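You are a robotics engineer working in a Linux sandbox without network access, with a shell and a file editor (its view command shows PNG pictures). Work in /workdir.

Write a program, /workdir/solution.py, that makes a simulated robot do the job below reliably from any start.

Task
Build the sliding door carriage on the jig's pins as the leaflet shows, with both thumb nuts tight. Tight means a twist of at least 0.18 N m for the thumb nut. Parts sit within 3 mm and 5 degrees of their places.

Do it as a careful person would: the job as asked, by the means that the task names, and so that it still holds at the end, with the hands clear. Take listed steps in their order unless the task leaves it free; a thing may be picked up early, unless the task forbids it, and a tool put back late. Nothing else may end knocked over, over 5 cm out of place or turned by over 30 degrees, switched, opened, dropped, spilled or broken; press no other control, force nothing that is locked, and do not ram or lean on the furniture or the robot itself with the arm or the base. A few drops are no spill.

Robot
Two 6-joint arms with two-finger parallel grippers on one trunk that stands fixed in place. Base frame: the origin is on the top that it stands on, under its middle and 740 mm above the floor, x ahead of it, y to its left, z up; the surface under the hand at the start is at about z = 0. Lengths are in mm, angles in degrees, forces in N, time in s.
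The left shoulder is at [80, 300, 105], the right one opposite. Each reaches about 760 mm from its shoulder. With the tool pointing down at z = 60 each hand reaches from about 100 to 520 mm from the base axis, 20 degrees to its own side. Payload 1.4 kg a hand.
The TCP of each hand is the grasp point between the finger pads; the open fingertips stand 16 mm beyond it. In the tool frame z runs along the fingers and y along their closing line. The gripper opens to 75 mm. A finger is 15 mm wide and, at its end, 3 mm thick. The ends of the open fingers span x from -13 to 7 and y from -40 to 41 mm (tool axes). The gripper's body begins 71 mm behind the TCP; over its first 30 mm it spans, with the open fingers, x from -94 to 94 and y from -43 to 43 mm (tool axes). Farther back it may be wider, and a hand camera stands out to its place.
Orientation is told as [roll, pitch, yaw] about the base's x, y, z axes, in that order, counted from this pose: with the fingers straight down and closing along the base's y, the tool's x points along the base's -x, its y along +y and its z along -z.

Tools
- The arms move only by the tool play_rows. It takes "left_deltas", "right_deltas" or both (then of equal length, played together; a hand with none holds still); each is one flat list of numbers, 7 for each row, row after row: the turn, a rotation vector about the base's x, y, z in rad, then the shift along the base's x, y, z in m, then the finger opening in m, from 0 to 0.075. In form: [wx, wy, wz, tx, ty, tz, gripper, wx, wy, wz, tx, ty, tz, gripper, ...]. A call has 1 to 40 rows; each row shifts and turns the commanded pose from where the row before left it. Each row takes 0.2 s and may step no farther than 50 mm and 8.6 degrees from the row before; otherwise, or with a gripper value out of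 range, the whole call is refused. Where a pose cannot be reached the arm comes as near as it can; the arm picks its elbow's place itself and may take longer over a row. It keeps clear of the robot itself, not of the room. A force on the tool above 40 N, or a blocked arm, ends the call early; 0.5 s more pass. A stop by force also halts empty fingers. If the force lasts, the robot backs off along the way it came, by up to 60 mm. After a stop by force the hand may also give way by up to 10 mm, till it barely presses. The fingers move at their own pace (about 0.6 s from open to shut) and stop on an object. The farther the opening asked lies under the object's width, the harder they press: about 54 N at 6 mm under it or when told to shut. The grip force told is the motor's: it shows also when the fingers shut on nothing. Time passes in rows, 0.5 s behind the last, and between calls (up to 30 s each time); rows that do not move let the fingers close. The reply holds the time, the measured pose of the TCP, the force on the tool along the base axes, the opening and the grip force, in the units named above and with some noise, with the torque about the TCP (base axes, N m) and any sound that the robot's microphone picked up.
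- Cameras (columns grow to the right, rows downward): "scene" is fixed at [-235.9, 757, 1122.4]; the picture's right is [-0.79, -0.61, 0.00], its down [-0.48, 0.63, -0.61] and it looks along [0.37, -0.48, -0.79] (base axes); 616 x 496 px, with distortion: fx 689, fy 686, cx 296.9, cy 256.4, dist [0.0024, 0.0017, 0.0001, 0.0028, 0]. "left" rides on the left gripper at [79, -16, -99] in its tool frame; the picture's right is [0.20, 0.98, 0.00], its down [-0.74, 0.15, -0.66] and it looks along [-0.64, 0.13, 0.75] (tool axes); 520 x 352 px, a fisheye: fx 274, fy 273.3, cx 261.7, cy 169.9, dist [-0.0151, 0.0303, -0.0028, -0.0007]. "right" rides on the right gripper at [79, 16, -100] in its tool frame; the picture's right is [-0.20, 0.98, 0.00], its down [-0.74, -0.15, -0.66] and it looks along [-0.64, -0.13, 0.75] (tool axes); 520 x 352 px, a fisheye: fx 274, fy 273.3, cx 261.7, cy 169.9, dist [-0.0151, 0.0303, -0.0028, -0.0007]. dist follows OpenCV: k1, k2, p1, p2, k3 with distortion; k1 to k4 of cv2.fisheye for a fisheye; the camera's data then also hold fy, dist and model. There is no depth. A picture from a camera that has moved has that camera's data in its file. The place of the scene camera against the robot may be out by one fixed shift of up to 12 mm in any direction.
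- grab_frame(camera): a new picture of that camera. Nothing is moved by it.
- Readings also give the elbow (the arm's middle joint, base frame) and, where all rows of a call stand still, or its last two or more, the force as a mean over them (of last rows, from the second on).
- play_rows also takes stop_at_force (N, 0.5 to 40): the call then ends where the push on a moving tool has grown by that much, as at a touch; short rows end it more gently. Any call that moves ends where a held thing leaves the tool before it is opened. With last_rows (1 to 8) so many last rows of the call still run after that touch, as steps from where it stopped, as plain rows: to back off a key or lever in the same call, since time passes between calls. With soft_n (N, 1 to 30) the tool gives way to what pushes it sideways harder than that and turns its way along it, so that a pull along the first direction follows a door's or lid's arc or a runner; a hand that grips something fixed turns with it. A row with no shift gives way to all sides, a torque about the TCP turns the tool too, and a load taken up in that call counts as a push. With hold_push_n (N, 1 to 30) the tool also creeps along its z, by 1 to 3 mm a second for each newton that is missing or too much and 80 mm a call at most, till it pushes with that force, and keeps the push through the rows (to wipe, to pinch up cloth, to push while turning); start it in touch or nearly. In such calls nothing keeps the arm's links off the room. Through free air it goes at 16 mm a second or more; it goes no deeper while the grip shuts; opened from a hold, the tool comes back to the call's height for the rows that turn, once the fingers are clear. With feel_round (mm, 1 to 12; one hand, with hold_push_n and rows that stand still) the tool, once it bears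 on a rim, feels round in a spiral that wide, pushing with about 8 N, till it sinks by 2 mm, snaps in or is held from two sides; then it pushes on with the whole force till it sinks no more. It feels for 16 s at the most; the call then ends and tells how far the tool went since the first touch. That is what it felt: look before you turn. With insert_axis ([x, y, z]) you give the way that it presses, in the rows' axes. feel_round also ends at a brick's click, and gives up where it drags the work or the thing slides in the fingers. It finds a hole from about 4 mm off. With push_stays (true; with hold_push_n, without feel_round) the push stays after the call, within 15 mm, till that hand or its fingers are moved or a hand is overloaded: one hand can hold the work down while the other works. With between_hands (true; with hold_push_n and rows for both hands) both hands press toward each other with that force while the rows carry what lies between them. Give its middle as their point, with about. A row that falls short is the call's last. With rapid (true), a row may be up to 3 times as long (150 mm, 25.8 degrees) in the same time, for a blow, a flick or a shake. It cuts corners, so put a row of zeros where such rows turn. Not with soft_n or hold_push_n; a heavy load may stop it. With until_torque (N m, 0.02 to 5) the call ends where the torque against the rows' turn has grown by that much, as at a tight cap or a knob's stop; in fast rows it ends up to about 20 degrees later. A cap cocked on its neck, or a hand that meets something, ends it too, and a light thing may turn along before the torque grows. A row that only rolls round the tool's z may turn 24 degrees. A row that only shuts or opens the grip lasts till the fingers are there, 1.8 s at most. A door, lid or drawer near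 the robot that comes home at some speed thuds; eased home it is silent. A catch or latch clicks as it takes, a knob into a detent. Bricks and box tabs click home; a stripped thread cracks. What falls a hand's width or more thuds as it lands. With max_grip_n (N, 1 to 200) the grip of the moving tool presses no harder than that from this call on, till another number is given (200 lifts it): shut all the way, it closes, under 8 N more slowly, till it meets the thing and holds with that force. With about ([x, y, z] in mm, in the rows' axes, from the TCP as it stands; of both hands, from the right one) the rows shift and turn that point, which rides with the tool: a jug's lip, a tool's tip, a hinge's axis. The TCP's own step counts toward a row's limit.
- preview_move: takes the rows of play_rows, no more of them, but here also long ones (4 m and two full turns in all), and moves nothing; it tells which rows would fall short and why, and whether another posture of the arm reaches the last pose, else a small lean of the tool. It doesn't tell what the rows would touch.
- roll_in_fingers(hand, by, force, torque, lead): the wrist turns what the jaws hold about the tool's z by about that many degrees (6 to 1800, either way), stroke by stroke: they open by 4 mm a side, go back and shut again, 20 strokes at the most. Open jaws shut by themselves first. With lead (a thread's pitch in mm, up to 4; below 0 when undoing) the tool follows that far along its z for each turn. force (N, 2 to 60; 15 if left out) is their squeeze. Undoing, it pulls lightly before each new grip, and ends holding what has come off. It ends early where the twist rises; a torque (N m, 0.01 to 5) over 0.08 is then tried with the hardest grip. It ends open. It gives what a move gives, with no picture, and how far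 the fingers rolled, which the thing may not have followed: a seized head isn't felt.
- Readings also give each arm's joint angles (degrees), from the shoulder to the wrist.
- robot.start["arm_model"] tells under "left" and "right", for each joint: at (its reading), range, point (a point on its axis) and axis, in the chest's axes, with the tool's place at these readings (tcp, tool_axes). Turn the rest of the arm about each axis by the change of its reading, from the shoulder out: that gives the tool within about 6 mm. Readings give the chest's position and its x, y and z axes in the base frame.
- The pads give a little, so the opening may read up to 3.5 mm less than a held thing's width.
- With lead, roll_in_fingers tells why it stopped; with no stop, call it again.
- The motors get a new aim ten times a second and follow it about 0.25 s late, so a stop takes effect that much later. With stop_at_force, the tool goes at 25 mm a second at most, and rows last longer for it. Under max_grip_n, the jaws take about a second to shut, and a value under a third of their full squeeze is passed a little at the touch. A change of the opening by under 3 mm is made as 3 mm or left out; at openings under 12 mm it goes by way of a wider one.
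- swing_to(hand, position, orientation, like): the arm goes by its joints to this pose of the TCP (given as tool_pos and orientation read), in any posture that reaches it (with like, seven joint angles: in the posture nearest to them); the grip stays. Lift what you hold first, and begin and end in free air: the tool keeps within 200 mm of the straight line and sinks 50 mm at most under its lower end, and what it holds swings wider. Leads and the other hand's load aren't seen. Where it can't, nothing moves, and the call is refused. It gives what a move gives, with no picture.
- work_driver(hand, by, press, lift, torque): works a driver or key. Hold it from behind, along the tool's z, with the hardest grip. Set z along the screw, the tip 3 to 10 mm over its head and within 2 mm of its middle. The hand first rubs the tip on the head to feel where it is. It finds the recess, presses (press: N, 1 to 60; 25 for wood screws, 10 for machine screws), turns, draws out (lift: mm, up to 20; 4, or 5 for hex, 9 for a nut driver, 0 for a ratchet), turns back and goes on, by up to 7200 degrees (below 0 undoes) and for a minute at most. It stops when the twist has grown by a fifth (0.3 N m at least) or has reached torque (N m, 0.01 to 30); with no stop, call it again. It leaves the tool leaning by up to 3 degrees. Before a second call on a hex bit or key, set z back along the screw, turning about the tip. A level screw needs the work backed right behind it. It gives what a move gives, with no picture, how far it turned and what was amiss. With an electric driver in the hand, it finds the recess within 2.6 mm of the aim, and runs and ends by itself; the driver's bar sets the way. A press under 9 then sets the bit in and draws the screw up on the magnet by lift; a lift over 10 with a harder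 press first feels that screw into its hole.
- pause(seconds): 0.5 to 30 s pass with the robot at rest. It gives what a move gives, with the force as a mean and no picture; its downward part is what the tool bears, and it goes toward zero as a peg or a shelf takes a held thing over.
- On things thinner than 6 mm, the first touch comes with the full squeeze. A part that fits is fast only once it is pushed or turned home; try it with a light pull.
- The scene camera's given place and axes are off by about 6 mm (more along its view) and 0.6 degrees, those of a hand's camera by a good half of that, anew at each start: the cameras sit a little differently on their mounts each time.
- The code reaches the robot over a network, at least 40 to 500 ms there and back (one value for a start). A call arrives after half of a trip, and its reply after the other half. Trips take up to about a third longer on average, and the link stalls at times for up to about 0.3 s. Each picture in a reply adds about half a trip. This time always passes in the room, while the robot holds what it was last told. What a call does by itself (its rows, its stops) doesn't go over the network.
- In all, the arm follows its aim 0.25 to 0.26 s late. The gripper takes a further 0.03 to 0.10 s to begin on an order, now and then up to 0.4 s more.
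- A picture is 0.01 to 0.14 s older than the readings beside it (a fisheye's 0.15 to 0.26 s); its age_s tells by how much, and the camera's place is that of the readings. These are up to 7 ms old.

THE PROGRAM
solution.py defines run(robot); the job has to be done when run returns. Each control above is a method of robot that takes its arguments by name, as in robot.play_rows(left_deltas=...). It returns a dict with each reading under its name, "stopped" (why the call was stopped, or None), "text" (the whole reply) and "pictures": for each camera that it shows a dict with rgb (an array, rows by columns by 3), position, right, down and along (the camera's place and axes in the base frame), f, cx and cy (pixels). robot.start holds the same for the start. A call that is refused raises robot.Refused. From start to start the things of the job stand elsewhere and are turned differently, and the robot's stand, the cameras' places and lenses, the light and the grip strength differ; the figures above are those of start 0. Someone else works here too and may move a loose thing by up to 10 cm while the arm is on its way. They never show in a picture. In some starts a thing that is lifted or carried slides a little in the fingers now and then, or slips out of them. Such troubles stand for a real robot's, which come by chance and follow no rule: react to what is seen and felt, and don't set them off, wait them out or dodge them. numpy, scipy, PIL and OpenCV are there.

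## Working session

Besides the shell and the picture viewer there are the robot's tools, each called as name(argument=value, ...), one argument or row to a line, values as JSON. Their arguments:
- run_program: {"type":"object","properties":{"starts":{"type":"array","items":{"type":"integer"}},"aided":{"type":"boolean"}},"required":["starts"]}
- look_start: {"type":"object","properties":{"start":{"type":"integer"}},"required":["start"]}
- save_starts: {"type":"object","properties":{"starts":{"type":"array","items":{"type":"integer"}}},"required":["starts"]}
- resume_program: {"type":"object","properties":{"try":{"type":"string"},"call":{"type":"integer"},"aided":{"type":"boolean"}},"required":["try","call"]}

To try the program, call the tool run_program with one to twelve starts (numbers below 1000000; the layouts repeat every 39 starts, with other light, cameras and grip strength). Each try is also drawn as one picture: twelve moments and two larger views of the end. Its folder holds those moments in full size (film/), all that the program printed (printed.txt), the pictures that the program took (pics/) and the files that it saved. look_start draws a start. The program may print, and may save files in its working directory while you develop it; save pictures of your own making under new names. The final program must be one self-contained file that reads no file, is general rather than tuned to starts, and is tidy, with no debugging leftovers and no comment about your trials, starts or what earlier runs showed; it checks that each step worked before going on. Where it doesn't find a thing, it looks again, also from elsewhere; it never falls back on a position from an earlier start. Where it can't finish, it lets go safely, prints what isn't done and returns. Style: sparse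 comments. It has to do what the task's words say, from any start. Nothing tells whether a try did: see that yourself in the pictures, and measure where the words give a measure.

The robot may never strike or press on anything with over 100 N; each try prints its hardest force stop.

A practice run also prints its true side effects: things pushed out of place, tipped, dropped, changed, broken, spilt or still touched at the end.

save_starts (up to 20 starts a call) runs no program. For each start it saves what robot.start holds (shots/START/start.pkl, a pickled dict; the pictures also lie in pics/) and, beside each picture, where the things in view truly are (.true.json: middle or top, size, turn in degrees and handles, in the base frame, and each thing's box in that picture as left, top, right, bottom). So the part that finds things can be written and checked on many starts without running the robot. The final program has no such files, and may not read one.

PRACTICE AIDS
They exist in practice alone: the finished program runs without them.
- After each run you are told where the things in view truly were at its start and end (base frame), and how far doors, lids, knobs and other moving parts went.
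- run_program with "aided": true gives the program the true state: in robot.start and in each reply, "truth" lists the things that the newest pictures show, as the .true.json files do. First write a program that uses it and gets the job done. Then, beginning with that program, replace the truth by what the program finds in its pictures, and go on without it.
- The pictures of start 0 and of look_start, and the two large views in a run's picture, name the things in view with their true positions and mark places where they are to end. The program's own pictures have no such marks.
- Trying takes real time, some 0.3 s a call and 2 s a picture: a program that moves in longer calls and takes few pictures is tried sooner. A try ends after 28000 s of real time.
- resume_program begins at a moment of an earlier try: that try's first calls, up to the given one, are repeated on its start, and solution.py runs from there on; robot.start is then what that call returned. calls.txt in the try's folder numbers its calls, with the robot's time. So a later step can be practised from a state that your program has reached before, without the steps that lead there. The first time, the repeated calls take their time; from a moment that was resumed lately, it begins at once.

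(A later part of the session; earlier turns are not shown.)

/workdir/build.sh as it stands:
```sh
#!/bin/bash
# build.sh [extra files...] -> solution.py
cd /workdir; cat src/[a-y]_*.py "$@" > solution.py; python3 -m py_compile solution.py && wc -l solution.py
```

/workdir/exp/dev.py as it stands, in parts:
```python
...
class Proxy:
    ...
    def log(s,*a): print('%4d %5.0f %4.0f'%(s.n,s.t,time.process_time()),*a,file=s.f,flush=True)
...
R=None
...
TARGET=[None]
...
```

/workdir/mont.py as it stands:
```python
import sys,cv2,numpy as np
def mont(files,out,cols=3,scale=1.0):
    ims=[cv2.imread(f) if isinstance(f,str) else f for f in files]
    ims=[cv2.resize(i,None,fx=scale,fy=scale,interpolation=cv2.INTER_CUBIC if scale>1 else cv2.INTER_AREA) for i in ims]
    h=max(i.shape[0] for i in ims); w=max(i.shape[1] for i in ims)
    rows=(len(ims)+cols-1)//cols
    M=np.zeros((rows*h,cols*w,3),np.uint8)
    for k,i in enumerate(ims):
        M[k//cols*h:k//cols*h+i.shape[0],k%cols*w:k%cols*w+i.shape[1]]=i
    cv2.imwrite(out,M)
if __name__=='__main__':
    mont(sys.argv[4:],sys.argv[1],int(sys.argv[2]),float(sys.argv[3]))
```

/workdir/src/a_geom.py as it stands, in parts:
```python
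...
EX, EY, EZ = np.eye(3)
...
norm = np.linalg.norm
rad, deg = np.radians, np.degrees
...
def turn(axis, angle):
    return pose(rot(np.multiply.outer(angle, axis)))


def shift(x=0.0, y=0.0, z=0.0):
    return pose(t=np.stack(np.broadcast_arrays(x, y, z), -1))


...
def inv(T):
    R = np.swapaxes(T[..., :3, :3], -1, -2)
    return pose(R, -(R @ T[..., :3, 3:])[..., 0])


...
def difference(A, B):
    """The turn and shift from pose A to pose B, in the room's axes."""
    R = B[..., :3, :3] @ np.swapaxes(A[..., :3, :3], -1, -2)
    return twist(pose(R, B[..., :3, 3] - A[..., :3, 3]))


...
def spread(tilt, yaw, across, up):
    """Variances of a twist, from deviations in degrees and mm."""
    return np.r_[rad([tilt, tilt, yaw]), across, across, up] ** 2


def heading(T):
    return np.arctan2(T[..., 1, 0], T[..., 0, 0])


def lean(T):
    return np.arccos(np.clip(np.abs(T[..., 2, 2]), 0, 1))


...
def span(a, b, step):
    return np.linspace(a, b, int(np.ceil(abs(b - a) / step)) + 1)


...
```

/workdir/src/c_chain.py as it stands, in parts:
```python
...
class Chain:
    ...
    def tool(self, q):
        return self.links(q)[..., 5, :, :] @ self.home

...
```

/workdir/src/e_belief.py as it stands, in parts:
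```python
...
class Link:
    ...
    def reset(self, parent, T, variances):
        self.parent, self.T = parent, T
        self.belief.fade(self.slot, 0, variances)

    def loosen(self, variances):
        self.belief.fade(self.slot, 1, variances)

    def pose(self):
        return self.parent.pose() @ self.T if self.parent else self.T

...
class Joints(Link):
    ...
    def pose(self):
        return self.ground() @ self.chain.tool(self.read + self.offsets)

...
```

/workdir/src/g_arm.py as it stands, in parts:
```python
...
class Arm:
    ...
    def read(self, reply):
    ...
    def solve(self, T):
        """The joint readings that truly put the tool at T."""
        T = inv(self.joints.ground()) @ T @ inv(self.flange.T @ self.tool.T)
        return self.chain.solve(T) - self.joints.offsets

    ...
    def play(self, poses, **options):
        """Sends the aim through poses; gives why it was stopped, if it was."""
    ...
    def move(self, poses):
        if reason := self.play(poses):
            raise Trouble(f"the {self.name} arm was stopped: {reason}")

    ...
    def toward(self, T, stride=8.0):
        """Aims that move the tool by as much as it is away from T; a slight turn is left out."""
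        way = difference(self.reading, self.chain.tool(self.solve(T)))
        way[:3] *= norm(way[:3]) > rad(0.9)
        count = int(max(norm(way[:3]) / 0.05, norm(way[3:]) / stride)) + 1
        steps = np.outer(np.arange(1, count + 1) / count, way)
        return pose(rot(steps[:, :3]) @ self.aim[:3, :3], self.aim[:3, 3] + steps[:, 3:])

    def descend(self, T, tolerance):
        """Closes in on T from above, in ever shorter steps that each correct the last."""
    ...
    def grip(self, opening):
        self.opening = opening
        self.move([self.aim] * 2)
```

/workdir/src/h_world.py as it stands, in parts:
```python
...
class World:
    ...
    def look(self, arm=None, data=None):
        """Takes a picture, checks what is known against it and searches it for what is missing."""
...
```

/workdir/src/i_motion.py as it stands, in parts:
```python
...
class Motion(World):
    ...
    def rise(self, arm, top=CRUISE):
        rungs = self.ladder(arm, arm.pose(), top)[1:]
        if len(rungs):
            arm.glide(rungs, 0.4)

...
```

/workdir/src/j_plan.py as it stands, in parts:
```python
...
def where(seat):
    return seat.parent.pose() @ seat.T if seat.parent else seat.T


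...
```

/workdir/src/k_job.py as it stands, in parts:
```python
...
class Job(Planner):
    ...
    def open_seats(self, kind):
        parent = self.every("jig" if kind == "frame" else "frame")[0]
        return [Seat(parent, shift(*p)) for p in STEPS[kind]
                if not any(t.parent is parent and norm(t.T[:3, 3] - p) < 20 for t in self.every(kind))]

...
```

```bash
cd /workdir; sed -n '/CHECKPOINT screw/,$p' runs/010_start2/log.txt | grep -v -e '^right_' -e 'chest' -e elbow | cut -c1-330 | head -90; ls runs/010_start2
```

```text
 328   419    3 CHECKPOINT screw
 328   419    3 start nut [-0.58  0.08 12.39] tilt 0.3 lag [-0.24  0.63 -1.11] 0.1 F [-0.3  0.6 -0.6] T [ 0.03 -0.03  0.05] q6 -27 w 26.4
 329   420    3 down nut [-0.14 -0.03 11.  ] tilt 0.3 lag [ 0.16  0.53 -0.51] 0.1 F [ 0.5  0.3 -0.1] T [-0.02  0.03 -0.01] q6 -27 w 26.4
 330   421    3 down nut [-0.02  0.23  9.49] tilt 0.2 lag [ 0.26  0.83 -0.01] 0.1 F [ 0.2 -0.2  0.8] T [ 0.02 -0.01  0.02] q6 -27 w 26.4
 331   422    3 down nut [ 0.54 -0.1   8.3 ] tilt 0.1 lag [0.76 0.53 0.79] 0.1 F [0.5 0.3 0.2] T [-0.02  0.   -0.02] q6 -27 w 26.4
 332   423    3 down nut [ 0.58 -0.44  6.99] tilt 0.2 lag [0.76 0.23 1.49] -0.0 F [-0.1 -0.2  0. ] T [-0.01  0.03  0.01] q6 -27 w 26.4
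 333   424    3 down nut [ 0.68 -0.34  5.99] tilt 0.2 lag [0.86 0.33 2.49] -0.0 F [0.5 0.6 1.7] T [-0.05  0.15  0.03] q6 -27 w 26.4
 334   424    4 look l jig:0.91 bar:0.82 blo:0.80 wip:0.85 buf:0.77 nut:0.57 nut:0.59 res:0.86 lea:0.95 held [ 0.19  0.3  -0.    0.25  0.13  0.26]
 335   492    4    STOP roll_in_fingers the twist at the wrist rose to the torque asked for []
 335   492    4 time: 491.6
left_tool_pos: [370.2, 226.3, 67.2]
left_orientation: [0.9, 4.2, 68.8]
left_ft_force: [0.1, -0.6, 0.0]
left_mean force: [0.02, 0.23, 0.3]
left_torque: [-0.02, 0.02, -0.02]
left_gripper_width: 74.7
left_grasp_force: 0.0
left_joint angles: [3.9, 15.4, 0.0, 101.2, 65.5, 86.3, 72.6]
fingers rolled: 255.0
strokes: 4
stopped: the twist at the wrist rose to the torque asked for
 335   492    4 rolled nut [-1.98  0.1  -3.18] tilt 1.8 lag [0. 0. 0.] 0.0 F [ 0.1 -0.6  0. ] T [-0.02  0.02 -0.02] q6 73 w 74.7
 336   492    4 look l jig:0.91 fra:0.78 bar:0.73 blo:0.72 buf:0.64 whe:0.75 nut:0.00 nut:0.00 held [ 0.19  0.3  -0.    0.25  0.13  0.26]
 337   508    4    STOP roll_in_fingers the twist at the wrist rose to the torque asked for []
 337   508    4 time: 507.8
left_tool_pos: [370.8, 225.3, 66.9]
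left_orientation: [2.0, 4.7, 69.6]
left_ft_force: [0.9, 0.3, 1.1]
left_mean force: [0.96, -0.08, 0.03]
left_torque: [0.01, 0.01, 0.04]
left_gripper_width: 52.6
left_grasp_force: 0.0
left_joint angles: [3.8, 16.5, 0.0, 100.0, 66.8, 86.0, 73.2]
fingers rolled: 0.0
strokes: 2
stopped: the twist at the wrist rose to the torque asked for
 337   508    4 rolled nut [-1.74 -1.01 -3.7 ] tilt 3.0 lag [0. 0. 0.] 0.0 F [0.9 0.3 1.1] T [0.01 0.01 0.04] q6 73 w 52.6
 338   508    4   forget nut [289. 191.  -0.] 2
 338   508    4   plant nut [288. 191.  -0.] 0
 338   508    4 look l jig:0.88 fra:0.79 bar:0.68 buf:0.70 nut:0.00 nut:0.00 nut:0.51 held [ 0.19  0.3  -0.    0.25  0.13  0.26]
 339   522    4    STOP roll_in_fingers the twist at the wrist rose to the torque asked for []
 339   522    4 time: 521.5
left_tool_pos: [371.2, 225.6, 64.5]
left_orientation: [3.1, 4.9, 72.6]
left_ft_force: [0.0, 0.4, -0.1]
left_mean force: [0.68, -0.31, 0.18]
left_torque: [-0.02, 0.02, 0.05]
left_gripper_width: 53.6
left_grasp_force: 0.0
left_joint angles: [3.7, 17.1, 0.0, 99.8, 67.3, 86.0, 76.0]
fingers rolled: 0.0
strokes: 2
stopped: the twist at the wrist rose to the torque asked for
 339   522    4 rolled nut [-1.86 -0.72 -6.11] tilt 3.9 lag [0. 0. 0.] 0.0 F [ 0.   0.4 -0.1] T [-0.02  0.02  0.05] q6 76 w 53.6
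 340   522    4 look l jig:0.86 fra:0.78 bar:0.73 blo:0.62 buf:0.63 whe:0.00 nut:0.00 nut:0.49 held [ 0.19  0.3  -0.    0.25  0.13  0.26]
 341   535    4    STOP roll_in_fingers the twist at the wrist rose to the torque asked for []
 341   535    4 time: 534.9
left_tool_pos: [371.5, 225.1, 63.8]
left_orientation: [4.2, 5.2, 75.7]
left_ft_force: [-0.8, 0.0, -0.2]
left_mean force: [-0.33, -0.2, 0.05]
left_torque: [0.0, -0.03, 0.03]
left_gripper_width: 51.7
left_grasp_force: 0.1
left_joint angles: [3.5, 17.5, 0.0, 99.6, 68.0, 85.7, 78.8]
fingers rolled: 0.0
strokes: 2
stopped: the twist at the wrist rose to the torque asked for
 341   535    4 rolled nut [-1.73 -1.65 -6.81] tilt 4.9 lag [0. 0. 0.] 0.0 F [-0.8  0.  -0.2] T [ 0.   -0.03  0.03] q6 79 w 51.7
 342   535    5 look l jig:0.88 fra:0.77 bar:0.76 blo:0.56 buf:0.68 nut:0.00 nut:0.45 held [ 0.19  0.3  -0.    0.25  0.13  0.26]
 342   535    5 Traceback (most recent call last):
  File "solution.py", line 1754, in run
    w=pickle.load(open(RESUME[0],'rb')); attach(w); R.n=int(RESUME[0].split('_')[-1][:-4]); RESUME[1](w)
                                                                                            ~~~~~~~~~^^^
  File "solution.py", line 1779, in <lambda>
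    RESUME=('/workdir/runs/009_start2/cp_nut_299.pkl',lambda w:w.step('nut'))
                                                               ~~~~~~^^^^^^^
  File "solution.py", line 1713, in g
    r=f(s,*a,**k)
  File "solution.py", line 1539, in step
    self.put(self.take(kind, seats))
    ~~~~~~~~^^^^^^^^^^^^^^^^^^^^^^^^
  File "solution.py", line 1713, in g
    r=f(s,*a,**k)
  File "solution.py", line 1624, in put
    self.screw(arm, seat)
    ~~~~~~~~~~^^^^^^^^^^^
  File "solution.py", line 1777, in _screw
    raise Trouble('end')
sol.Trouble: end
L0301.jpg
L0303.jpg
L0310.jpg
L0312.jpg
L0316.jpg
L0334.jpg
L0336.jpg
L0338.jpg
L0340.jpg
L0342.jpg
calls.txt
cp_nut_299.pkl
cp_screw_328.pkl
film
film.png
log.txt
pics
printed.txt
solution.py
x.pkl
```

```bash
cd /workdir; python3 mont.py v/m.png 2 0.9 runs/010_start2/L0334.jpg runs/010_start2/L0336.jpg runs/010_start2/L0338.jpg runs/010_start2/L0342.jpg; cat runs/010_start2/printed.txt | head -5; ls runs/010_start2/pics | tail -8
```

```text
nut: end
le "solution.py", line 1779, in <lambda>
    RESUME=('/workdir/runs/009_start2/cp_nut_299.pkl',lambda w:w.step('nut'))
                                                               ~~~~~~^^^^^^^
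  File "solution.py", line 1713, in g
377_left.json
377_left.png
379_left.json
379_left.png
382_left.json
382_left.png
384_left.json
384_left.png
```

View /workdir/v/m.png

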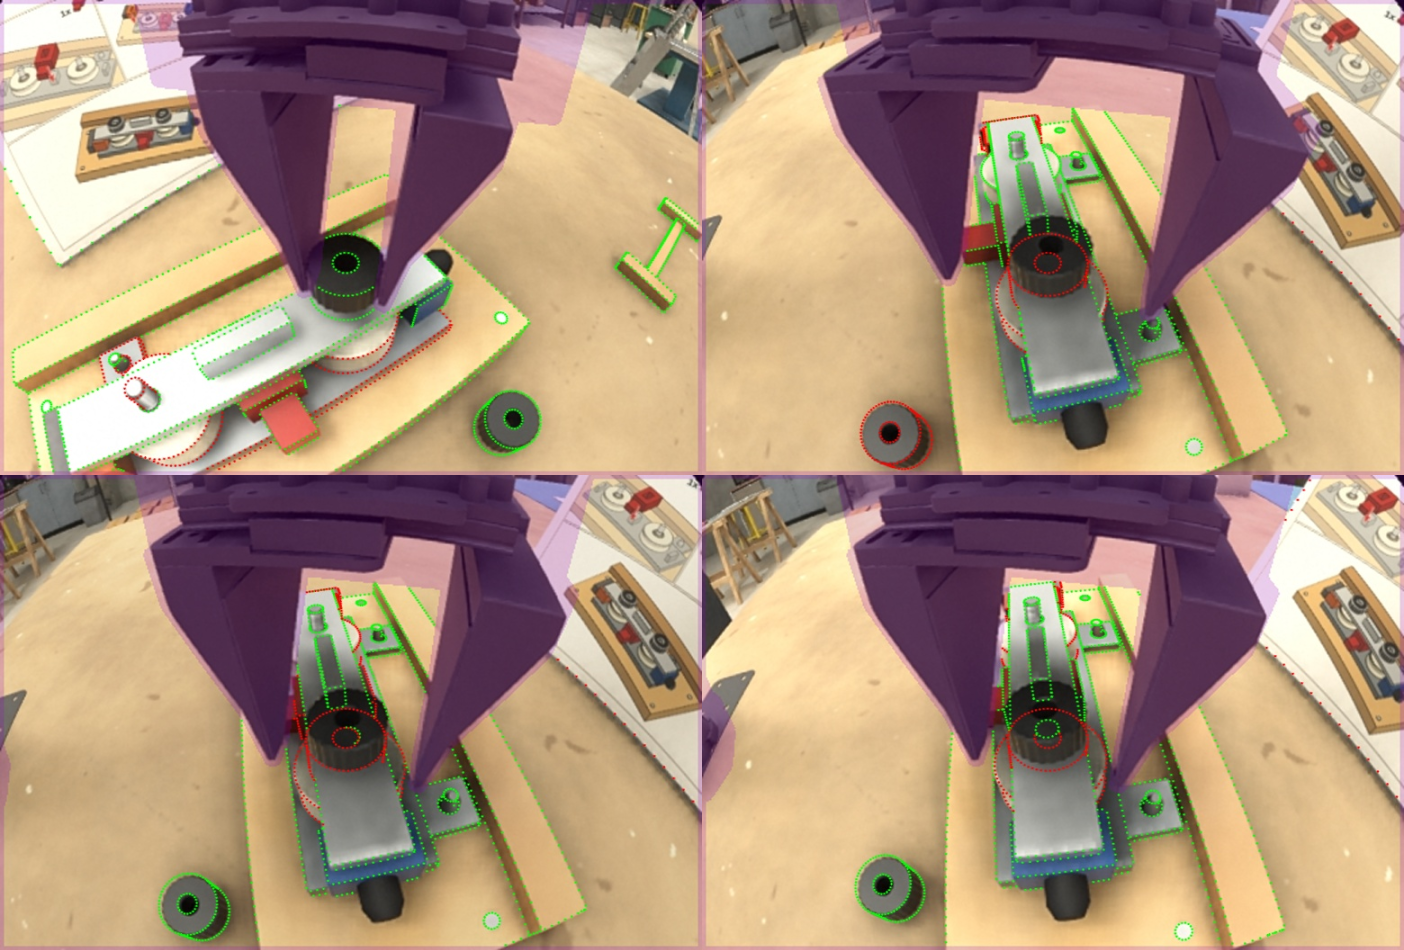

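```bash
cd /workdir; cat > exp/n1.py <<'E'

def _screw(w):
    arm=[a for a in w.arms if a.held][0]; nut=arm.held
    seat=min(w.open_seats('nut'),key=lambda s:norm(difference(where(s),nut.pose())[3:]))
    TARGET[0]=None
    G=inv(nut.T)
    def rep(tag):
        d=difference(where(seat),arm.pose()@inv(G))
        R.log(tag,d[3:],'tilt %.1f'%deg(lean(arm.pose()@inv(G))),'lag',difference(arm.aim,arm.reading)[3:],'%.1f'%deg(difference(arm.aim,arm.reading)[2]),'F',arm.force,'T',arm.torque,'q6 %.0f'%deg(arm.joints.read[5]),'w',arm.width)
    rep('start')
    for i in range(7):
        arm.move(arm.toward(shift(z=-2)@arm.pose())); rep('down')
    def at(a,h): return where(seat)@shift(z=h)@turn(EZ,a)@G
    def angle(): return heading(inv(where(seat))@arm.pose()@inv(G))
    def height(): return difference(where(seat),arm.pose()@inv(G))[5]
    def sweep(by,h0,h1,**k):
        a=angle()+span(0,by,0.13); P=arm.chain.tool(arm.solve(at(a,np.linspace(h0,h1,len(a)))))
        P=np.concatenate([P[1:],P[-1:],P[-1:]])
        r=arm.play(P,**k); rep('swept %s'%r)
    h=height()
    sweep(-rad(80),h-3,h-3,until_torque=0.3)
    nut.reset(seat.parent,seat.T@shift(z=h),spread(1,0,0.5,2)); arm.held=None
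    G=G@np.eye(4); G[2,3]+=4
    for i in range(14):
        arm.grip(34); 
        nut.loosen(spread(0.3,0,0.1,1)); w.look(arm); h=nut.T[2,3]-32; R.log('NUT',nut.T[:3,3],'%.1f'%deg(lean(nut.T)))
        sweep(rad(105)-arm.joints.read[5],h+1,h+1)
        arm.descend(at(angle(),h),0.8)
        arm.grip(20); rep('gripped')
        sweep(-rad(210),h,h-0.7,until_torque=0.3)
        if deg(arm.joints.read[5])>-90: break
    arm.grip(34); nut.loosen(spread(0.3,0,0.1,1)); w.look(arm); R.log('NUT',nut.T[:3,3])
    w.rise(arm)
RESUME=('/workdir/runs/010_start2/cp_screw_328.pkl',_screw)
E
./build.sh exp/dev.py exp/n1.py
```

```text
1792 solution.py
```

resume_program(
  try="010_start2",
  call=328,
)

```text
start 2: the program ran to its end; ended at 613 s after 79 calls; force stops 0; side effects: none; picture: runs/011_start2/film.png
truly, at the start (base frame, mm): carriage frame middle [161.0, 649.0, 22.0], turned 115.0 degrees; axle bush middle [176.0, 278.0, 10.0], turned -34.0 degrees; grooved door wheel middle [574.0, 505.0, 8.0], turned -53.0 degrees; axle bush middle [437.0, 118.0, 10.0], turned -69.0 degrees; grooved door wheel middle [482.0, 248.0, 8.0], turned 83.0 degrees; anti-jump block middle [360.0, 31.0, 9.0], turned -95.0 degrees; end buffer middle [456.0, -38.0, 9.0], turned -89.0 degrees; track wiper middle [270.0, 369.0, 9.0], turned 85.0 degrees; cover bar middle [153.0, 2.0, 9.0], turned -150.0 degrees; thumb nut middle [461.0, 376.0, 8.0], turned 170.0 degrees; thumb nut middle [291.0, 190.0, 8.0], turned 0.0 degrees; leaflet middle [663.0, 187.0, 133.0], turned -78.0 degrees
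truly, at the end (base frame, mm): carriage frame middle [382.0, 270.0, 40.0], turned -90.0 degrees; grooved door wheel middle [370.0, 313.0, 36.0], turned -38.0 degrees; grooved door wheel middle [370.0, 228.0, 36.0], turned 51.0 degrees; anti-jump block middle [361.0, 270.0, 35.0], turned -89.0 degrees; end buffer middle [371.0, 185.0, 35.0], turned -90.0 degrees; track wiper middle [369.0, 354.0, 35.0], turned -90.0 degrees; cover bar middle [370.0, 270.0, 53.0], turned -90.0 degrees; thumb nut middle [370.0, 227.0, 58.0], turned 99.0 degrees; thumb nut middle [291.0, 190.0, 8.0], turned 0.0 degrees; leaflet middle [663.0, 187.0, 133.0], turned -78.0 degrees
```

```bash
cd /workdir; grep -v -e ' look ' -e descended -e '  grip ' runs/011_start2/log.txt | cut -c1-200 | head -90
```

```text
 328   419    0 start [-0.58  0.08 12.39] tilt 0.3 lag [-0.24  0.63 -1.11] 0.1 F [-0.3  0.6 -0.6] T [ 0.03 -0.03  0.05] q6 -27 w 26.4
 329   420    0 down [-0.24  0.17 11.01] tilt 0.3 lag [ 0.09  0.71 -0.51] 0.1 F [ 0.7 -0.5 -0.5] T [0.01 0.   0.02] q6 -27 w 26.4
 330   420    0 down [0.18 0.13 9.39] tilt 0.2 lag [ 0.53  0.7  -0.11] 0.1 F [ 0.6 -0.5  0.1] T [ 0.   -0.01  0.03] q6 -27 w 26.4
 331   421    0 down [ 0.55 -0.41  8.2 ] tilt 0.1 lag [0.86 0.19 0.69] -0.0 F [ 0.3 -0.5  0.3] T [ 0.01 -0.01  0.01] q6 -27 w 26.4
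 332   422    0 down [ 0.3  -1.04  6.28] tilt 0.2 lag [ 0.59 -0.42  0.79] -0.0 F [ 2.7 -0.6  0.8] T [0.12 0.09 0.01] q6 -27 w 26.4
 333   423    0 down [ 0.49 -0.74  5.98] tilt 0.2 lag [ 0.83 -0.14  2.48] -0.0 F [0.  0.3 1. ] T [0.01 0.1  0.02] q6 -27 w 26.4
 334   424    0 down [ 0.98 -0.54  5.88] tilt 0.2 lag [1.36 0.05 4.38] 0.1 F [ 2.1 -1.1  4. ] T [0.01 0.17 0.  ] q6 -27 w 26.4
 335   424    0 down [ 0.3  -1.05  5.78] tilt 0.2 lag [ 0.69 -0.46  6.28] -0.0 F [ 2.1 -0.7  6.1] T [-0.06  0.26  0.04] q6 -27 w 26.4
 336   428    0 swept None [0.58 0.31 5.75] tilt 0.2 lag [0.61 0.24 2.96] 0.1 F [ 0.  -0.7  3.1] T [0.14 0.18 0.06] q6 -104 w 26.4
 338   428    1 NUT [43.2   0.45 37.91] 0.4
 339   436    1 swept None [0.53 0.38 5.56] tilt 0.7 lag [ 0.53  0.08 -0.71] -0.4 F [-0.9 -1.1 -0.7] T [-0.04  0.   -0.02] q6 90 w 34.4
 340   437    1 gripped [0.57 0.48 5.55] tilt 0.6 lag [ 0.53  0.18 -0.71] -0.4 F [ 1.1 -1.1  0.1] T [0.05 0.1  0.05] q6 90 w 26.6
 341   444    1 swept None [0.76 0.75 4.78] tilt 0.4 lag [ 0.74  0.63 -0.46] 0.4 F [ 1.3 -0.2 -0.4] T [-0.03  0.08  0.01] q6 -105 w 26.6
 343   444    1 NUT [43.11  0.38 37.3 ] 0.6
 344   452    1 swept None [0.73 0.97 5.26] tilt 0.7 lag [ 0.66  0.75 -0.78] -0.6 F [-0.2 -0.8  0.5] T [-0.02  0.   -0.02] q6 90 w 33.4
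 346   454    1 gripped [0.17 0.2  5.38] tilt 0.7 lag [ 0.89  0.85 -0.7 ] -0.3 F [1.2 0.5 0.1] T [ 0.05  0.11 -0.06] q6 90 w 26.6
 347   460    1 swept None [0.84 0.57 4.48] tilt 0.6 lag [ 0.88  0.44 -0.13] 0.4 F [-0.6  0.1  0.3] T [-0.2  -0.22  0.03] q6 -105 w 26.4
 349   462    1 NUT [43.13  0.46 36.47] 0.5
 350   469    1 swept None [ 1.12 -0.32  3.99] tilt 0.6 lag [ 1.1  -0.19 -1.16] -0.5 F [ 1.3  0.2 -0.1] T [-0.01  0.04 -0.06] q6 90 w 34.4
 352   471    1 gripped [0.61 0.17 3.98] tilt 0.6 lag [ 1.73 -0.1  -1.19] -0.2 F [-0.8 -0.8  0.3] T [ 0.05  0.08 -0.03] q6 90 w 26.6
 353   478    1 swept None [1.56 1.73 3.16] tilt 0.5 lag [ 1.5   1.53 -0.69] 0.6 F [-1.2  1.2  0.4] T [0.01 0.09 0.05] q6 -105 w 26.6
 355   478    1 NUT [43.04  0.49 35.89] 0.6
 356   486    1 swept None [ 2.12 -0.81  3.67] tilt 0.8 lag [ 2.08 -0.8  -0.89] -0.5 F [0.8 0.4 0.7] T [0.01 0.   0.  ] q6 90 w 33.4
 359   488    1 gripped [0.04 0.09 3.85] tilt 0.7 lag [ 3.05 -0.43 -0.64] -0.2 F [ 1.4 -0.5 -0.1] T [0.   0.04 0.  ] q6 90 w 26.6
 360   495    1 swept None [1.18 0.88 2.95] tilt 0.4 lag [ 1.12  0.72 -0.31] 0.4 F [1.  0.6 1.2] T [0.01 0.08 0.03] q6 -105 w 26.4
 362   496    2 NUT [42.97  0.51 35.08] 0.7
 363   503    2 swept None [ 1.16 -0.28  3.09] tilt 0.7 lag [ 1.02 -0.13 -0.49] -0.6 F [ 0.8 -0.8  0.6] T [-0.01  0.02  0.03] q6 90 w 34.4
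 365   505    2 gripped [-0.07 -0.08  2.79] tilt 0.8 lag [ 1.05 -0.26 -0.81] -0.3 F [ 0.3 -0.1  0.3] T [ 0.01  0.01 -0.02] q6 90 w 26.6
 366   512    2 swept None [0.74 1.18 2.16] tilt 0.5 lag [ 0.74  1.01 -0.27] 0.6 F [0.9 0.  0. ] T [-0.06 -0.11  0.01] q6 -105 w 26.4
 368   513    2 NUT [42.85  0.46 34.71] 0.8
 369   520    2 swept None [ 1.68 -0.23  1.79] tilt 0.9 lag [ 1.46 -0.34 -1.65] -0.7 F [0.4 0.3 0.2] T [ 0.01 -0.03 -0.01] q6 90 w 34.4
 371   522    2 gripped [ 0.13 -0.7   2.29] tilt 0.6 lag [ 1.61 -1.08 -1.16] -0.4 F [0.9 0.3 0.8] T [ 0.01  0.1  -0.02] q6 90 w 26.6
 372   529    2 swept None [ 0.83 -0.03  1.09] tilt 0.5 lag [ 0.76 -0.2  -0.99] 0.4 F [0.2 0.5 0. ] T [-0.1   0.04  0.03] q6 -105 w 26.4
 374   530    2 NUT [42.84  0.47 33.96] 0.8
 375   537    2 swept None [ 1.34 -1.    2.2 ] tilt 0.6 lag [ 1.27 -1.19 -0.42] -0.6 F [1.1 0.  0. ] T [0.01 0.02 0.  ] q6 90 w 34.4
 377   539    2 gripped [-0.3 -0.3  1.3] tilt 0.7 lag [ 1.03 -1.53 -1.1 ] -0.3 F [ 0.   0.8 -0.9] T [ 0.02 -0.05 -0.02] q6 90 w 26.6
 378   546    2 swept None [1.72 0.92 0.32] tilt 0.6 lag [ 1.67  0.71 -1.03] 0.5 F [-1.3  0.9  1.2] T [-0.15 -0.28 -0.01] q6 -105 w 26.4
 380   547    2 NUT [42.85  0.6  33.1 ] 0.9
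 381   554    2 swept None [ 0.09 -1.44  0.4 ] tilt 0.8 lag [ 0.43 -1.77 -1.12] -0.5 F [ 2.  -0.1  0.1] T [ 0.02 -0.01  0.01] q6 90 w 34.4
 383   556    2 gripped [ 0.4  -0.44  0.39] tilt 0.7 lag [ 0.92 -2.23 -1.13] -0.4 F [-0.4 -0.3 -0.3] T [0.02 0.08 0.  ] q6 90 w 26.4
 384   563    2 swept None [ 1.28 -0.06 -0.35] tilt 0.6 lag [ 1.18 -0.28 -0.86] 0.6 F [0.  0.8 0.2] T [-0.14 -0.2   0.02] q6 -105 w 26.4
 386   564    2 NUT [42.89  0.7  32.69] 0.9
 387   571    2 swept None [ 0.4  -0.82  0.81] tilt 0.8 lag [ 0.78 -1.65 -0.51] -0.7 F [ 1.3 -0.8 -0.1] T [0.02 0.01 0.01] q6 89 w 34.4
 390   574    2 gripped [-0.04  0.07 -0.21] tilt 0.6 lag [ 1.35 -2.43 -1.29] -0.5 F [ 0.2 -0.9  0.2] T [ 0.02 -0.14  0.06] q6 90 w 26.4
 391   581    2 swept None [ 1.01 -0.63 -0.71] tilt 0.4 lag [ 0.99 -0.75 -0.74] 0.7 F [-0.4  0.2  0.5] T [-0.13 -0.15  0.03] q6 -105 w 26.4
 393   582    3 NUT [42.93  0.8  32.28] 1.0
 394   589    3 swept None [ 0.28 -1.13  0.31] tilt 0.7 lag [ 0.75 -1.93 -0.76] -0.6 F [ 0.3 -0.2  0.6] T [ 0.03  0.03 -0.01] q6 90 w 34.4
 397   592    3 gripped [ 0.22  0.46 -0.41] tilt 0.5 lag [ 1.38 -2.61 -1.42] -0.3 F [1.  0.4 0.4] T [-0.01 -0.06 -0.02] q6 90 w 26.2
 398   599    3    STOP play_rows stopped in row 30 (left hand): the torque grew by the amount asked; the commanded pose is now the measured one []
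 398   599    3 swept stopped in row 30 (left hand): the torque grew by the amount asked; the commanded pose is now the measured one [ 0.14  0.17 -1.36] tilt 0.2 lag [0. 0. 0.] 0.0 F [ 0.7 -0.2 -0.9] 
 400   600    3 NUT [42.89  0.76 30.99] 1.1
 401   607    3 swept None [ 0.52 -0.68 -0.46] tilt 0.4 lag [ 0.42 -0.55 -0.14] -0.2 F [ 0.4  0.3 -0.9] T [-0.02 -0.01 -0.02] q6 90 w 34.2
 403   609    3 gripped [ 0.21 -0.28 -0.86] tilt 0.4 lag [ 0.59 -0.92 -0.02] -0.1 F [-0.2 -0.2  0.5] T [-0.03 -0.09 -0.02] q6 90 w 26.6
 404   610    3    STOP play_rows stopped in row 3 (left hand): the torque grew by the amount asked; the commanded pose is now the measured one []
 404   610    3 swept stopped in row 3 (left hand): the torque grew by the amount asked; the commanded pose is now the measured one [ 0.62 -1.24 -1.  ] tilt 0.3 lag [0. 0. 0.] 0.0 F [ 0.7 -0.9  1. ] T
 406   611    3 NUT [42.88  0.73 31.07]
 407   613    3 END pics 12
```

```bash
cd /workdir; cat > exp/n2.py <<'E'

def _screw(w):
    arm=[a for a in w.arms if a.held][0]; nut=arm.held
    arm.read(R.start); arm.aim=arm.reading; arm.held=None; arm.opening=20
    def sweep(by,step,**k):
        a=span(0,rad(by),rad(step))[1:]
        P=arm.aim@turn(EZ,a); P=np.concatenate([P,P[-1:],P[-1:]])
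        r=arm.play(P,**k)
        R.log('by',by,r,'yaw %.1f'%deg(heading(arm.reading)),'lag %.1f'%deg(difference(arm.aim,arm.reading)[2]),difference(arm.aim,arm.reading)[3:],'F',arm.force,'T',arm.torque,'w',arm.width)
    sweep(140,7)
    for i in range(45): 
        sweep(3,3)
    R.log(R.last['text'])
    for i in range(6): sweep(-3,3)
RESUME=('/workdir/runs/010_start2/cp_screw_328.pkl',_screw)
E
./build.sh exp/dev.py exp/n2.py
```

```text
1773 solution.py
```

resume_program(
  try="011_start2",
  call=397,
)

```text
start 2: the program ran to its end; ended at 657 s after 52 calls; force stops 0; side effects: rc nut0 is still touched; picture: runs/012_start2/film.png
truly, at the start (base frame, mm): carriage frame middle [161.0, 649.0, 22.0], turned 115.0 degrees; axle bush middle [176.0, 278.0, 10.0], turned -34.0 degrees; grooved door wheel middle [574.0, 505.0, 8.0], turned -53.0 degrees; axle bush middle [437.0, 118.0, 10.0], turned -69.0 degrees; grooved door wheel middle [482.0, 248.0, 8.0], turned 83.0 degrees; anti-jump block middle [360.0, 31.0, 9.0], turned -95.0 degrees; end buffer middle [456.0, -38.0, 9.0], turned -89.0 degrees; track wiper middle [270.0, 369.0, 9.0], turned 85.0 degrees; cover bar middle [153.0, 2.0, 9.0], turned -150.0 degrees; thumb nut middle [461.0, 376.0, 8.0], turned 170.0 degrees; thumb nut middle [291.0, 190.0, 8.0], turned 0.0 degrees; leaflet middle [663.0, 187.0, 133.0], turned -78.0 degrees
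truly, at the end (base frame, mm): carriage frame middle [382.0, 269.0, 43.0], turned -90.0 degrees; grooved door wheel middle [370.0, 311.0, 40.0], turned -38.0 degrees; grooved door wheel middle [370.0, 227.0, 38.0], turned 50.0 degrees; anti-jump block middle [361.0, 269.0, 38.0], turned -90.0 degrees; end buffer middle [371.0, 184.0, 36.0], turned -90.0 degrees; track wiper middle [370.0, 353.0, 40.0], turned -90.0 degrees; cover bar middle [371.0, 269.0, 56.0], turned -90.0 degrees; thumb nut middle [371.0, 225.0, 60.0], turned 97.0 degrees; thumb nut middle [291.0, 190.0, 8.0], turned 0.0 degrees; leaflet middle [663.0, 187.0, 133.0], turned -78.0 degrees
```

```bash
cd /workdir; cut -c1-170 runs/012_start2/log.txt | head -90
```

```text
 329   597    0 by 140 None yaw 127.3 lag 1.1 [-4.5  0.1 -2.6] F [-0.9 -1.3 -1. ] T [ 0.15 -0.12  0.06] w 26.2
 330   598    1 by 3 None yaw 124.1 lag 0.8 [-4.7 -0.1 -2.6] F [-0.9  0.8 -2.6] T [ 0.03 -0.09  0.04] w 26.2
 331   599    1 by 3 None yaw 121.3 lag 1.0 [-4.6  0.5 -2.9] F [-0.3 -1.7 -0.9] T [ 0.13 -0.08  0.04] w 26.2
 332   600    1 by 3 None yaw 118.2 lag 0.9 [-4.7  0.3 -3.1] F [-0.1 -0.2 -0.9] T [ 0.14 -0.04  0.  ] w 26.2
 333   601    1 by 3 None yaw 115.1 lag 0.8 [-4.8  0.5 -3.1] F [-0.1  0.  -0.4] T [ 0.14 -0.14  0.05] w 26.2
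 334   603    1 by 3 None yaw 112.0 lag 0.7 [-4.9  0.6 -2.9] F [ 0.2  0.6 -2.6] T [ 0.06 -0.06  0.04] w 26.2
 335   604    1 by 3 None yaw 109.4 lag 1.1 [-4.7  0.6 -3. ] F [ 0.4  0.2 -1.3] T [ 0.05 -0.03  0.05] w 26.2
 336   605    1 by 3 None yaw 106.5 lag 1.2 [-4.9  0.7 -2.9] F [-0.1 -0.2 -2.2] T [ 0.01 -0.06  0.01] w 26.2
 337   606    1 by 3 None yaw 103.6 lag 1.3 [-4.9  1.  -2.9] F [-0.1  0.1 -2.1] T [ 0.08 -0.07  0.06] w 26.2
 338   607    1 by 3 None yaw 100.3 lag 1.0 [-5.1  0.9 -3.3] F [-0.9  0.5 -2.4] T [ 0.04 -0.05  0.04] w 26.2
 339   608    1 by 3 None yaw 97.2 lag 0.9 [-5.   0.9 -3.6] F [ 0.3 -0.8 -2.5] T [ 0.04 -0.05  0.05] w 26.2
 340   610    1 by 3 None yaw 94.6 lag 1.3 [-5.   1.2 -3.9] F [ 0.5 -0.2 -2.2] T [ 0.05 -0.09  0.02] w 26.2
 341   611    1 by 3 None yaw 91.4 lag 1.1 [-4.7  1.5 -3.7] F [ 0.3 -0.7 -2.5] T [ 0.12 -0.07  0.05] w 26.2
 342   612    1 by 3 None yaw 88.6 lag 1.3 [-4.7  1.4 -4. ] F [ 0.2  0.2 -1.7] T [ 0.05 -0.04  0.06] w 26.2
 343   613    1 by 3 None yaw 85.8 lag 1.5 [-4.9  1.6 -4.2] F [-0.8  0.5 -2.6] T [-0.04 -0.1   0.08] w 26.2
 344   614    1 by 3 None yaw 82.4 lag 1.1 [-4.8  1.2 -4.2] F [ 0.5  0.5 -2.3] T [ 0.04 -0.06  0.03] w 26.2
 345   616    1 by 3 None yaw 79.6 lag 1.3 [-5.2  1.6 -4.2] F [ 1.4 -0.2 -3.1] T [-0.01 -0.02  0.08] w 26.2
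 346   617    1 by 3 None yaw 77.0 lag 1.7 [-5.6  1.7 -4.5] F [-0.4 -0.8 -2. ] T [ 0.03 -0.03  0.09] w 26.2
 347   618    1 by 3 None yaw 74.1 lag 1.8 [-5.6  1.8 -4.4] F [ 0.1  0.  -2.6] T [ 0.03 -0.04  0.11] w 26.2
 348   619    1 by 3 None yaw 71.3 lag 2.0 [-5.4  1.9 -4.4] F [-0.5  0.5 -1.7] T [-0.07 -0.11  0.11] w 26.2
 349   620    1 by 3 None yaw 68.4 lag 2.1 [-5.4  2.  -4.4] F [-1.2  0.2 -1.5] T [-0.18 -0.12  0.14] w 26.2
 350   622    1 by 3 None yaw 65.5 lag 2.2 [-5.5  2.  -4.5] F [ 0.8  1.9 -0.6] T [-0.13 -0.12  0.15] w 26.2
 351   623    1 by 3 None yaw 62.9 lag 2.6 [-5.6  2.1 -4.7] F [ 0.3  0.9 -1.6] T [-0.22 -0.1   0.19] w 26.2
 352   624    1 by 3 None yaw 59.9 lag 2.6 [-5.6  2.3 -4.7] F [ 0.5  0.8 -1.7] T [-0.13 -0.18  0.25] w 26.2
 353   625    1 by 3 None yaw 57.1 lag 2.9 [-5.5  2.5 -4.7] F [-0.5  0.5 -1.6] T [-0.19 -0.15  0.29] w 26.2
 354   626    1 by 3 None yaw 54.4 lag 3.2 [-5.5  2.5 -4.8] F [-1.4  1.3 -1.7] T [-0.21 -0.15  0.37] w 26.2
 355   628    1 by 3 None yaw 51.8 lag 3.6 [-5.7  2.2 -4.8] F [ 0.7  1.6 -3.6] T [-0.24 -0.07  0.37] w 26.2
 356   629    1 by 3 None yaw 49.0 lag 3.8 [-5.6  2.3 -4.9] F [-0.1  1.  -1.9] T [-0.09 -0.11  0.4 ] w 26.2
 357   630    1 by 3 None yaw 47.8 lag 5.6 [-5.5  2.3 -4.8] F [ 0.3  1.6 -1.8] T [-0.28 -0.16  0.45] w 26.2
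 358   631    1 by 3 None yaw 47.4 lag 8.2 [-5.4  2.2 -4.8] F [ 0.1  0.9 -1.8] T [-0.3  -0.14  0.42] w 26.2
 359   632    1 by 3 None yaw 47.2 lag 11.0 [-5.5  2.  -4.8] F [-0.2  2.1 -2.4] T [-0.25 -0.15  0.34] w 26.2
 360   633    1 by 3 None yaw 46.9 lag 13.7 [-5.5  1.9 -4.7] F [ 0.4  2.1 -2.5] T [-0.24 -0.16  0.37] w 26.2
 361   634    1 by 3 None yaw 46.7 lag 16.5 [-5.5  1.8 -4.7] F [ 0.4  2.5 -2.2] T [-0.25 -0.13  0.33] w 26.2
 362   636    1 by 3 None yaw 46.4 lag 19.2 [-5.8  1.5 -4.8] F [ 0.8  1.7 -3.9] T [-0.16 -0.04  0.33] w 26.2
 363   637    1 by 3 None yaw 46.2 lag 22.0 [-5.8  1.2 -4.7] F [ 0.8  1.1 -3.8] T [-0.1  -0.03  0.34] w 26.2
 364   638    1 by 3 None yaw 45.8 lag 24.6 [-5.9  0.9 -4.8] F [ 0.6  3.5 -3. ] T [-0.24 -0.09  0.25] w 26.2
 365   639    1 by 3 None yaw 45.7 lag 27.4 [-5.9  0.9 -4.8] F [ 0.3  2.6 -3.4] T [-0.25 -0.07  0.21] w 26.2
 366   640    1 by 3 None yaw 45.6 lag 30.3 [-6.   0.8 -4.8] F [ 0.3  2.6 -4.2] T [-0.26 -0.09  0.24] w 26.2
 367   642    1 by 3 None yaw 45.3 lag 33.0 [-6.   0.6 -4.7] F [ 0.9  3.4 -3.5] T [-0.22 -0.09  0.26] w 26.2
 368   643    1 by 3 None yaw 45.1 lag 35.8 [-5.8  0.2 -4.5] F [ 0.3  2.6 -3.4] T [-0.24 -0.07  0.17] w 26.2
 369   644    1 by 3 None yaw 45.0 lag 38.7 [-5.8  0.2 -4.5] F [ 0.6  3.4 -2.8] T [-0.24 -0.11  0.2 ] w 26.2
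 370   645    1 by 3 None yaw 44.8 lag 41.5 [-5.9  0.  -4.5] F [ 1.5  2.8 -2.5] T [-0.29 -0.13  0.28] w 26.2
 371   646    1 by 3 None yaw 44.7 lag 44.4 [-5.9 -0.2 -4.5] F [ 1.7  2.8 -4.4] T [-0.24 -0.09  0.25] w 26.2
 372   648    1 by 3 None yaw 44.6 lag 47.3 [-6.2 -0.3 -4.4] F [ 1.2  4.1 -3.7] T [-0.27 -0.11  0.22] w 26.2
 373   649    1 by 3 None yaw 44.4 lag 50.2 [-6.3 -0.3 -4.5] F [ 1.   4.7 -2.5] T [-0.22 -0.12  0.24] w 26.2
 374   650    1 by 3 None yaw 44.2 lag 53.0 [-6.4 -0.5 -4.5] F [ 0.6  3.8 -3. ] T [-0.24 -0.11  0.24] w 26.2
 374   650    1 time: 649.8
left_tool_pos: [366.0, 226.9, 69.5]
left_orientation: [-0.9, -1.0, -135.8]
left_ft_force: [0.6, 3.8, -3.0]
left_mean force: [1.97, 4.13, -3.29]
left_torque: [-0.24, -0.11, 0.24]
left_gripper_width: 26.2
left_grasp_force: 45.8
left_joint angles: [20.4, 7.1, 0.0, 109.6, 64.5, 89.5, -115.4]
left_elbow: [109.1, 282.1, 366.8]
right_tool_pos: [129.6, -473.5, 145.7]
right_orientation: [-0.4, 3.0, -64.5]
right_ft_force: [-0.3, 0.2, -0.5]
right_mean force: [-0.14, -0.27, 0.18]
right_torque: [-0.01, -0.02, 0.02]
right_gripper_width: 0.0
right_grasp_force: 41.0
right_joint angles: [-67.1, -6.2, 0.0, 106.4, 82.8, 90.5, -2.5]
right_elbow: [57.1, -291.8, 367.0]
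left joints allow a turn about the tool's z of: [0.0, -250.0]
chest position: [0.0, -0.1, 105.0]
chest axes: [[1.0, 0.0, 0.0], [0.0, 1.0, 0.0], [0.0, 0.0, 1.0]]
 375   651    1 by -3 None yaw 44.7 lag 50.5 [-6.7 -1.3 -4.8] F [ 0.8  3.9 -4.7] T [-0.05 -0.06  0.  ] w 26.2
 376   652    1 by -3 None yaw 46.5 lag 49.3 [-6.4 -1.6 -4.8] F [ 1.   4.7 -5.2] T [-0.1  -0.08 -0.17] w 26.2
 377   653    1 by -3 None yaw 48.3 lag 48.1 [-6.8 -2.  -4.8] F [ 0.1  3.9 -6.2] T [-0.01 -0.02 -0.27] w 26.2
 378   654    1 by -3 None yaw 50.8 lag 47.6 [-7.4 -2.2 -5.1] F [ 0.9  2.5 -5.3] T [ 0.04 -0.02 -0.34] w 26.1
 379   656    1 by -3 None yaw 53.5 lag 47.3 [-7.2 -2.4 -5. ] F [ 0.7  1.9 -5.1] T [ 0.01 -0.05 -0.35] w 26.1
 380   657    1 by -3 None yaw 56.8 lag 47.6 [-7.3 -2.4 -4.9] F [ 2.1  2.2 -5.2] T [ 0.01 -0.04 -0.28] w 26.1
 380   657    1 END pics 0
```

```bash
cd /workdir; grep 'swept stopped' runs/011_start2/log.txt | cut -c170-300; sed -i 's/    sweep(140,7)/    pass/; s/range(45)/range(32)/; s/    R.log(R.last\[.text.\])//; s/range(6): sweep(-3,3)/range(0): pass/' exp/n2.py; ./build.sh exp/dev.py exp/n2.py
```

```text
 0. 0.] 0.0 F [ 0.7 -0.2 -0.9] T [ 0.05  0.1  -0.05] q6 -102 w 26.2
0. 0.] 0.0 F [ 0.7 -0.9  1. ] T [-0.03 -0.12 -0.13] q6 87 w 26.6
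1773 solution.py
```

resume_program(
  try="011_start2",
  call=403,
)

```text
start 2: the program ran to its end; ended at 647 s after 32 calls; force stops 0; side effects: rc nut0 is still touched; picture: runs/013_start2/film.png
truly, at the start (base frame, mm): carriage frame middle [161.0, 649.0, 22.0], turned 115.0 degrees; axle bush middle [176.0, 278.0, 10.0], turned -34.0 degrees; grooved door wheel middle [574.0, 505.0, 8.0], turned -53.0 degrees; axle bush middle [437.0, 118.0, 10.0], turned -69.0 degrees; grooved door wheel middle [482.0, 248.0, 8.0], turned 83.0 degrees; anti-jump block middle [360.0, 31.0, 9.0], turned -95.0 degrees; end buffer middle [456.0, -38.0, 9.0], turned -89.0 degrees; track wiper middle [270.0, 369.0, 9.0], turned 85.0 degrees; cover bar middle [153.0, 2.0, 9.0], turned -150.0 degrees; thumb nut middle [461.0, 376.0, 8.0], turned 170.0 degrees; thumb nut middle [291.0, 190.0, 8.0], turned 0.0 degrees; leaflet middle [663.0, 187.0, 133.0], turned -78.0 degrees
truly, at the end (base frame, mm): carriage frame middle [382.0, 271.0, 40.0], turned -90.0 degrees; grooved door wheel middle [371.0, 313.0, 36.0], turned -39.0 degrees; grooved door wheel middle [369.0, 229.0, 36.0], turned 49.0 degrees; anti-jump block middle [361.0, 271.0, 35.0], turned -90.0 degrees; end buffer middle [369.0, 186.0, 35.0], turned -91.0 degrees; track wiper middle [371.0, 355.0, 35.0], turned -91.0 degrees; cover bar middle [370.0, 271.0, 53.0], turned -91.0 degrees; thumb nut middle [370.0, 228.0, 58.0], turned 81.0 degrees; thumb nut middle [291.0, 190.0, 8.0], turned 0.0 degrees; leaflet middle [663.0, 187.0, 133.0], turned -78.0 degrees
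```

```bash
cd /workdir; cut -c18-170 runs/013_start2/log.txt | head -40
```

```text
y 3 None yaw -94.6 lag 2.0 [-0.4  0.5 -0.1] F [-1.  -1.2  0.4] T [ 0.04 -0.03  0.27] w 26.6
y 3 None yaw -96.9 lag 2.7 [-0.3  0.4  0. ] F [ 0.5 -2.7 -0.6] T [0.15 0.18 0.32] w 26.6
y 3 None yaw -99.8 lag 2.8 [-0.5  0.1  0. ] F [-0.6 -2.   0.5] T [0.12 0.15 0.35] w 26.6
y 3 None yaw -102.7 lag 2.9 [-0.3  0.1  0.2] F [-1.  -1.6 -1.1] T [ 0.06 -0.11  0.4 ] w 26.6
y 3 None yaw -105.2 lag 3.4 [-0.4 -0.1  0.3] F [-1.1 -1.8  0.2] T [ 0.05 -0.06  0.49] w 26.6
y 3 None yaw -108.1 lag 3.5 [-0.3 -0.6  0.3] F [-1.5 -2.5 -0.1] T [ 0.04 -0.06  0.47] w 26.6
y 3 None yaw -110.5 lag 4.1 [-0.7 -1.   0.2] F [-1.9 -2.6  0.3] T [ 0.08 -0.09  0.56] w 26.6
y 3 None yaw -113.7 lag 3.9 [-0.5 -0.8  0.3] F [-1.9 -2.   0.3] T [ 0.07 -0.13  0.48] w 26.7
y 3 None yaw -116.7 lag 3.9 [-0.6 -0.4  0. ] F [-1.7 -2.9 -0.2] T [ 0.01 -0.07  0.52] w 26.7
y 3 None yaw -119.8 lag 3.8 [-0.4 -0.1 -0.1] F [-1.1 -1.6 -0.3] T [-0.03 -0.06  0.44] w 26.9
y 3 None yaw -123.0 lag 3.6 [-0.4  0.2 -0.2] F [-0.5 -2.1 -0.2] T [0.06 0.05 0.38] w 26.9
y 3 None yaw -126.5 lag 3.2 [-0.2  0.3 -0.1] F [ 0.6  0.1 -0.2] T [-0.03 -0.04  0.4 ] w 26.7
y 3 None yaw -130.1 lag 2.6 [-0.5  0.3 -0.3] F [-1.6  0.1 -0.4] T [0.01 0.03 0.28] w 26.6
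y 3 None yaw -133.1 lag 2.6 [-0.4  0.4 -0.3] F [ 0.4  0.5 -0.4] T [-0.02  0.    0.23] w 26.2
y 3 None yaw -135.7 lag 3.0 [-0.1  0.5 -0.4] F [-0.1 -0.4 -0.3] T [-0.01  0.01  0.28] w 26.1
y 3 None yaw -137.9 lag 3.8 [ 0.   0.6 -0.5] F [-1.1  0.1 -0.3] T [0.07 0.08 0.41] w 26.1
y 3 None yaw -140.3 lag 4.4 [ 0.   1.  -0.9] F [-0.8 -1.  -0.5] T [0.07 0.03 0.48] w 26.2
y 3 None yaw -142.7 lag 5.0 [ 0.   1.1 -0.9] F [-0.5 -0.3 -0.5] T [ 0.03 -0.01  0.6 ] w 26.4
y 3 None yaw -145.7 lag 5.0 [ 0.4  1.2 -1. ] F [0.7 0.7 0.1] T [0.04 0.01 0.57] w 26.6
y 3 None yaw -149.1 lag 4.6 [ 0.3  1.  -1.1] F [ 0.5 -0.4  0.1] T [0.07 0.06 0.54] w 26.7
y 3 None yaw -152.4 lag 4.3 [ 0.   0.8 -1.3] F [ 0.4 -1.4  0.8] T [0.06 0.07 0.45] w 26.9
y 3 None yaw -155.8 lag 3.9 [ 0.   0.6 -1.3] F [-0.8 -0.2  0.3] T [0.05 0.05 0.43] w 26.9
y 3 None yaw -159.8 lag 2.9 [ 0.   0.3 -1.2] F [-0.7 -0.5  0.1] T [0.1  0.05 0.35] w 26.7
y 3 None yaw -162.9 lag 2.8 [ 0.3  0.2 -1.3] F [-1.  -0.9 -0.4] T [0.08 0.03 0.25] w 26.6
y 3 None yaw -166.4 lag 2.3 [ 0.5  0.1 -1.5] F [ 0.2 -0.6 -0.7] T [0.07 0.01 0.21] w 26.1
y 3 None yaw -168.8 lag 2.9 [ 0.5  0.1 -1.6] F [-1.4  0.1 -0.4] T [ 0.01 -0.02  0.31] w 25.9
y 3 None yaw -171.0 lag 3.7 [ 0.8  0.1 -1.7] F [-0.7  0.3 -0.1] T [-0.04  0.05  0.43] w 25.9
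y 3 None yaw -173.5 lag 4.2 [ 1.  -0.1 -1.8] F [-0.3 -0.7  0.4] T [0.04 0.04 0.48] w 26.1
y 3 None yaw -176.1 lag 4.6 [ 1.3 -0.4 -1.9] F [ 0.7 -0.6 -0.2] T [0.14 0.05 0.55] w 26.2
y 3 None yaw -179.4 lag 4.3 [ 1.6 -0.3 -2. ] F [ 1.9 -1.8  0.2] T [-0.02  0.12  0.53] w 26.2
y 3 None yaw 177.2 lag 3.8 [ 1.8 -0.8 -2.2] F [-0.7 -1.  -0.1] T [0.09 0.01 0.46] w 26.4
y 3 None yaw 172.3 lag 1.9 [ 2.7 -1.6 -2.3] F [ 0.  -1.5  0.6] T [ 0.05 -0.03  0.18] w 25.8
ND pics 0
```

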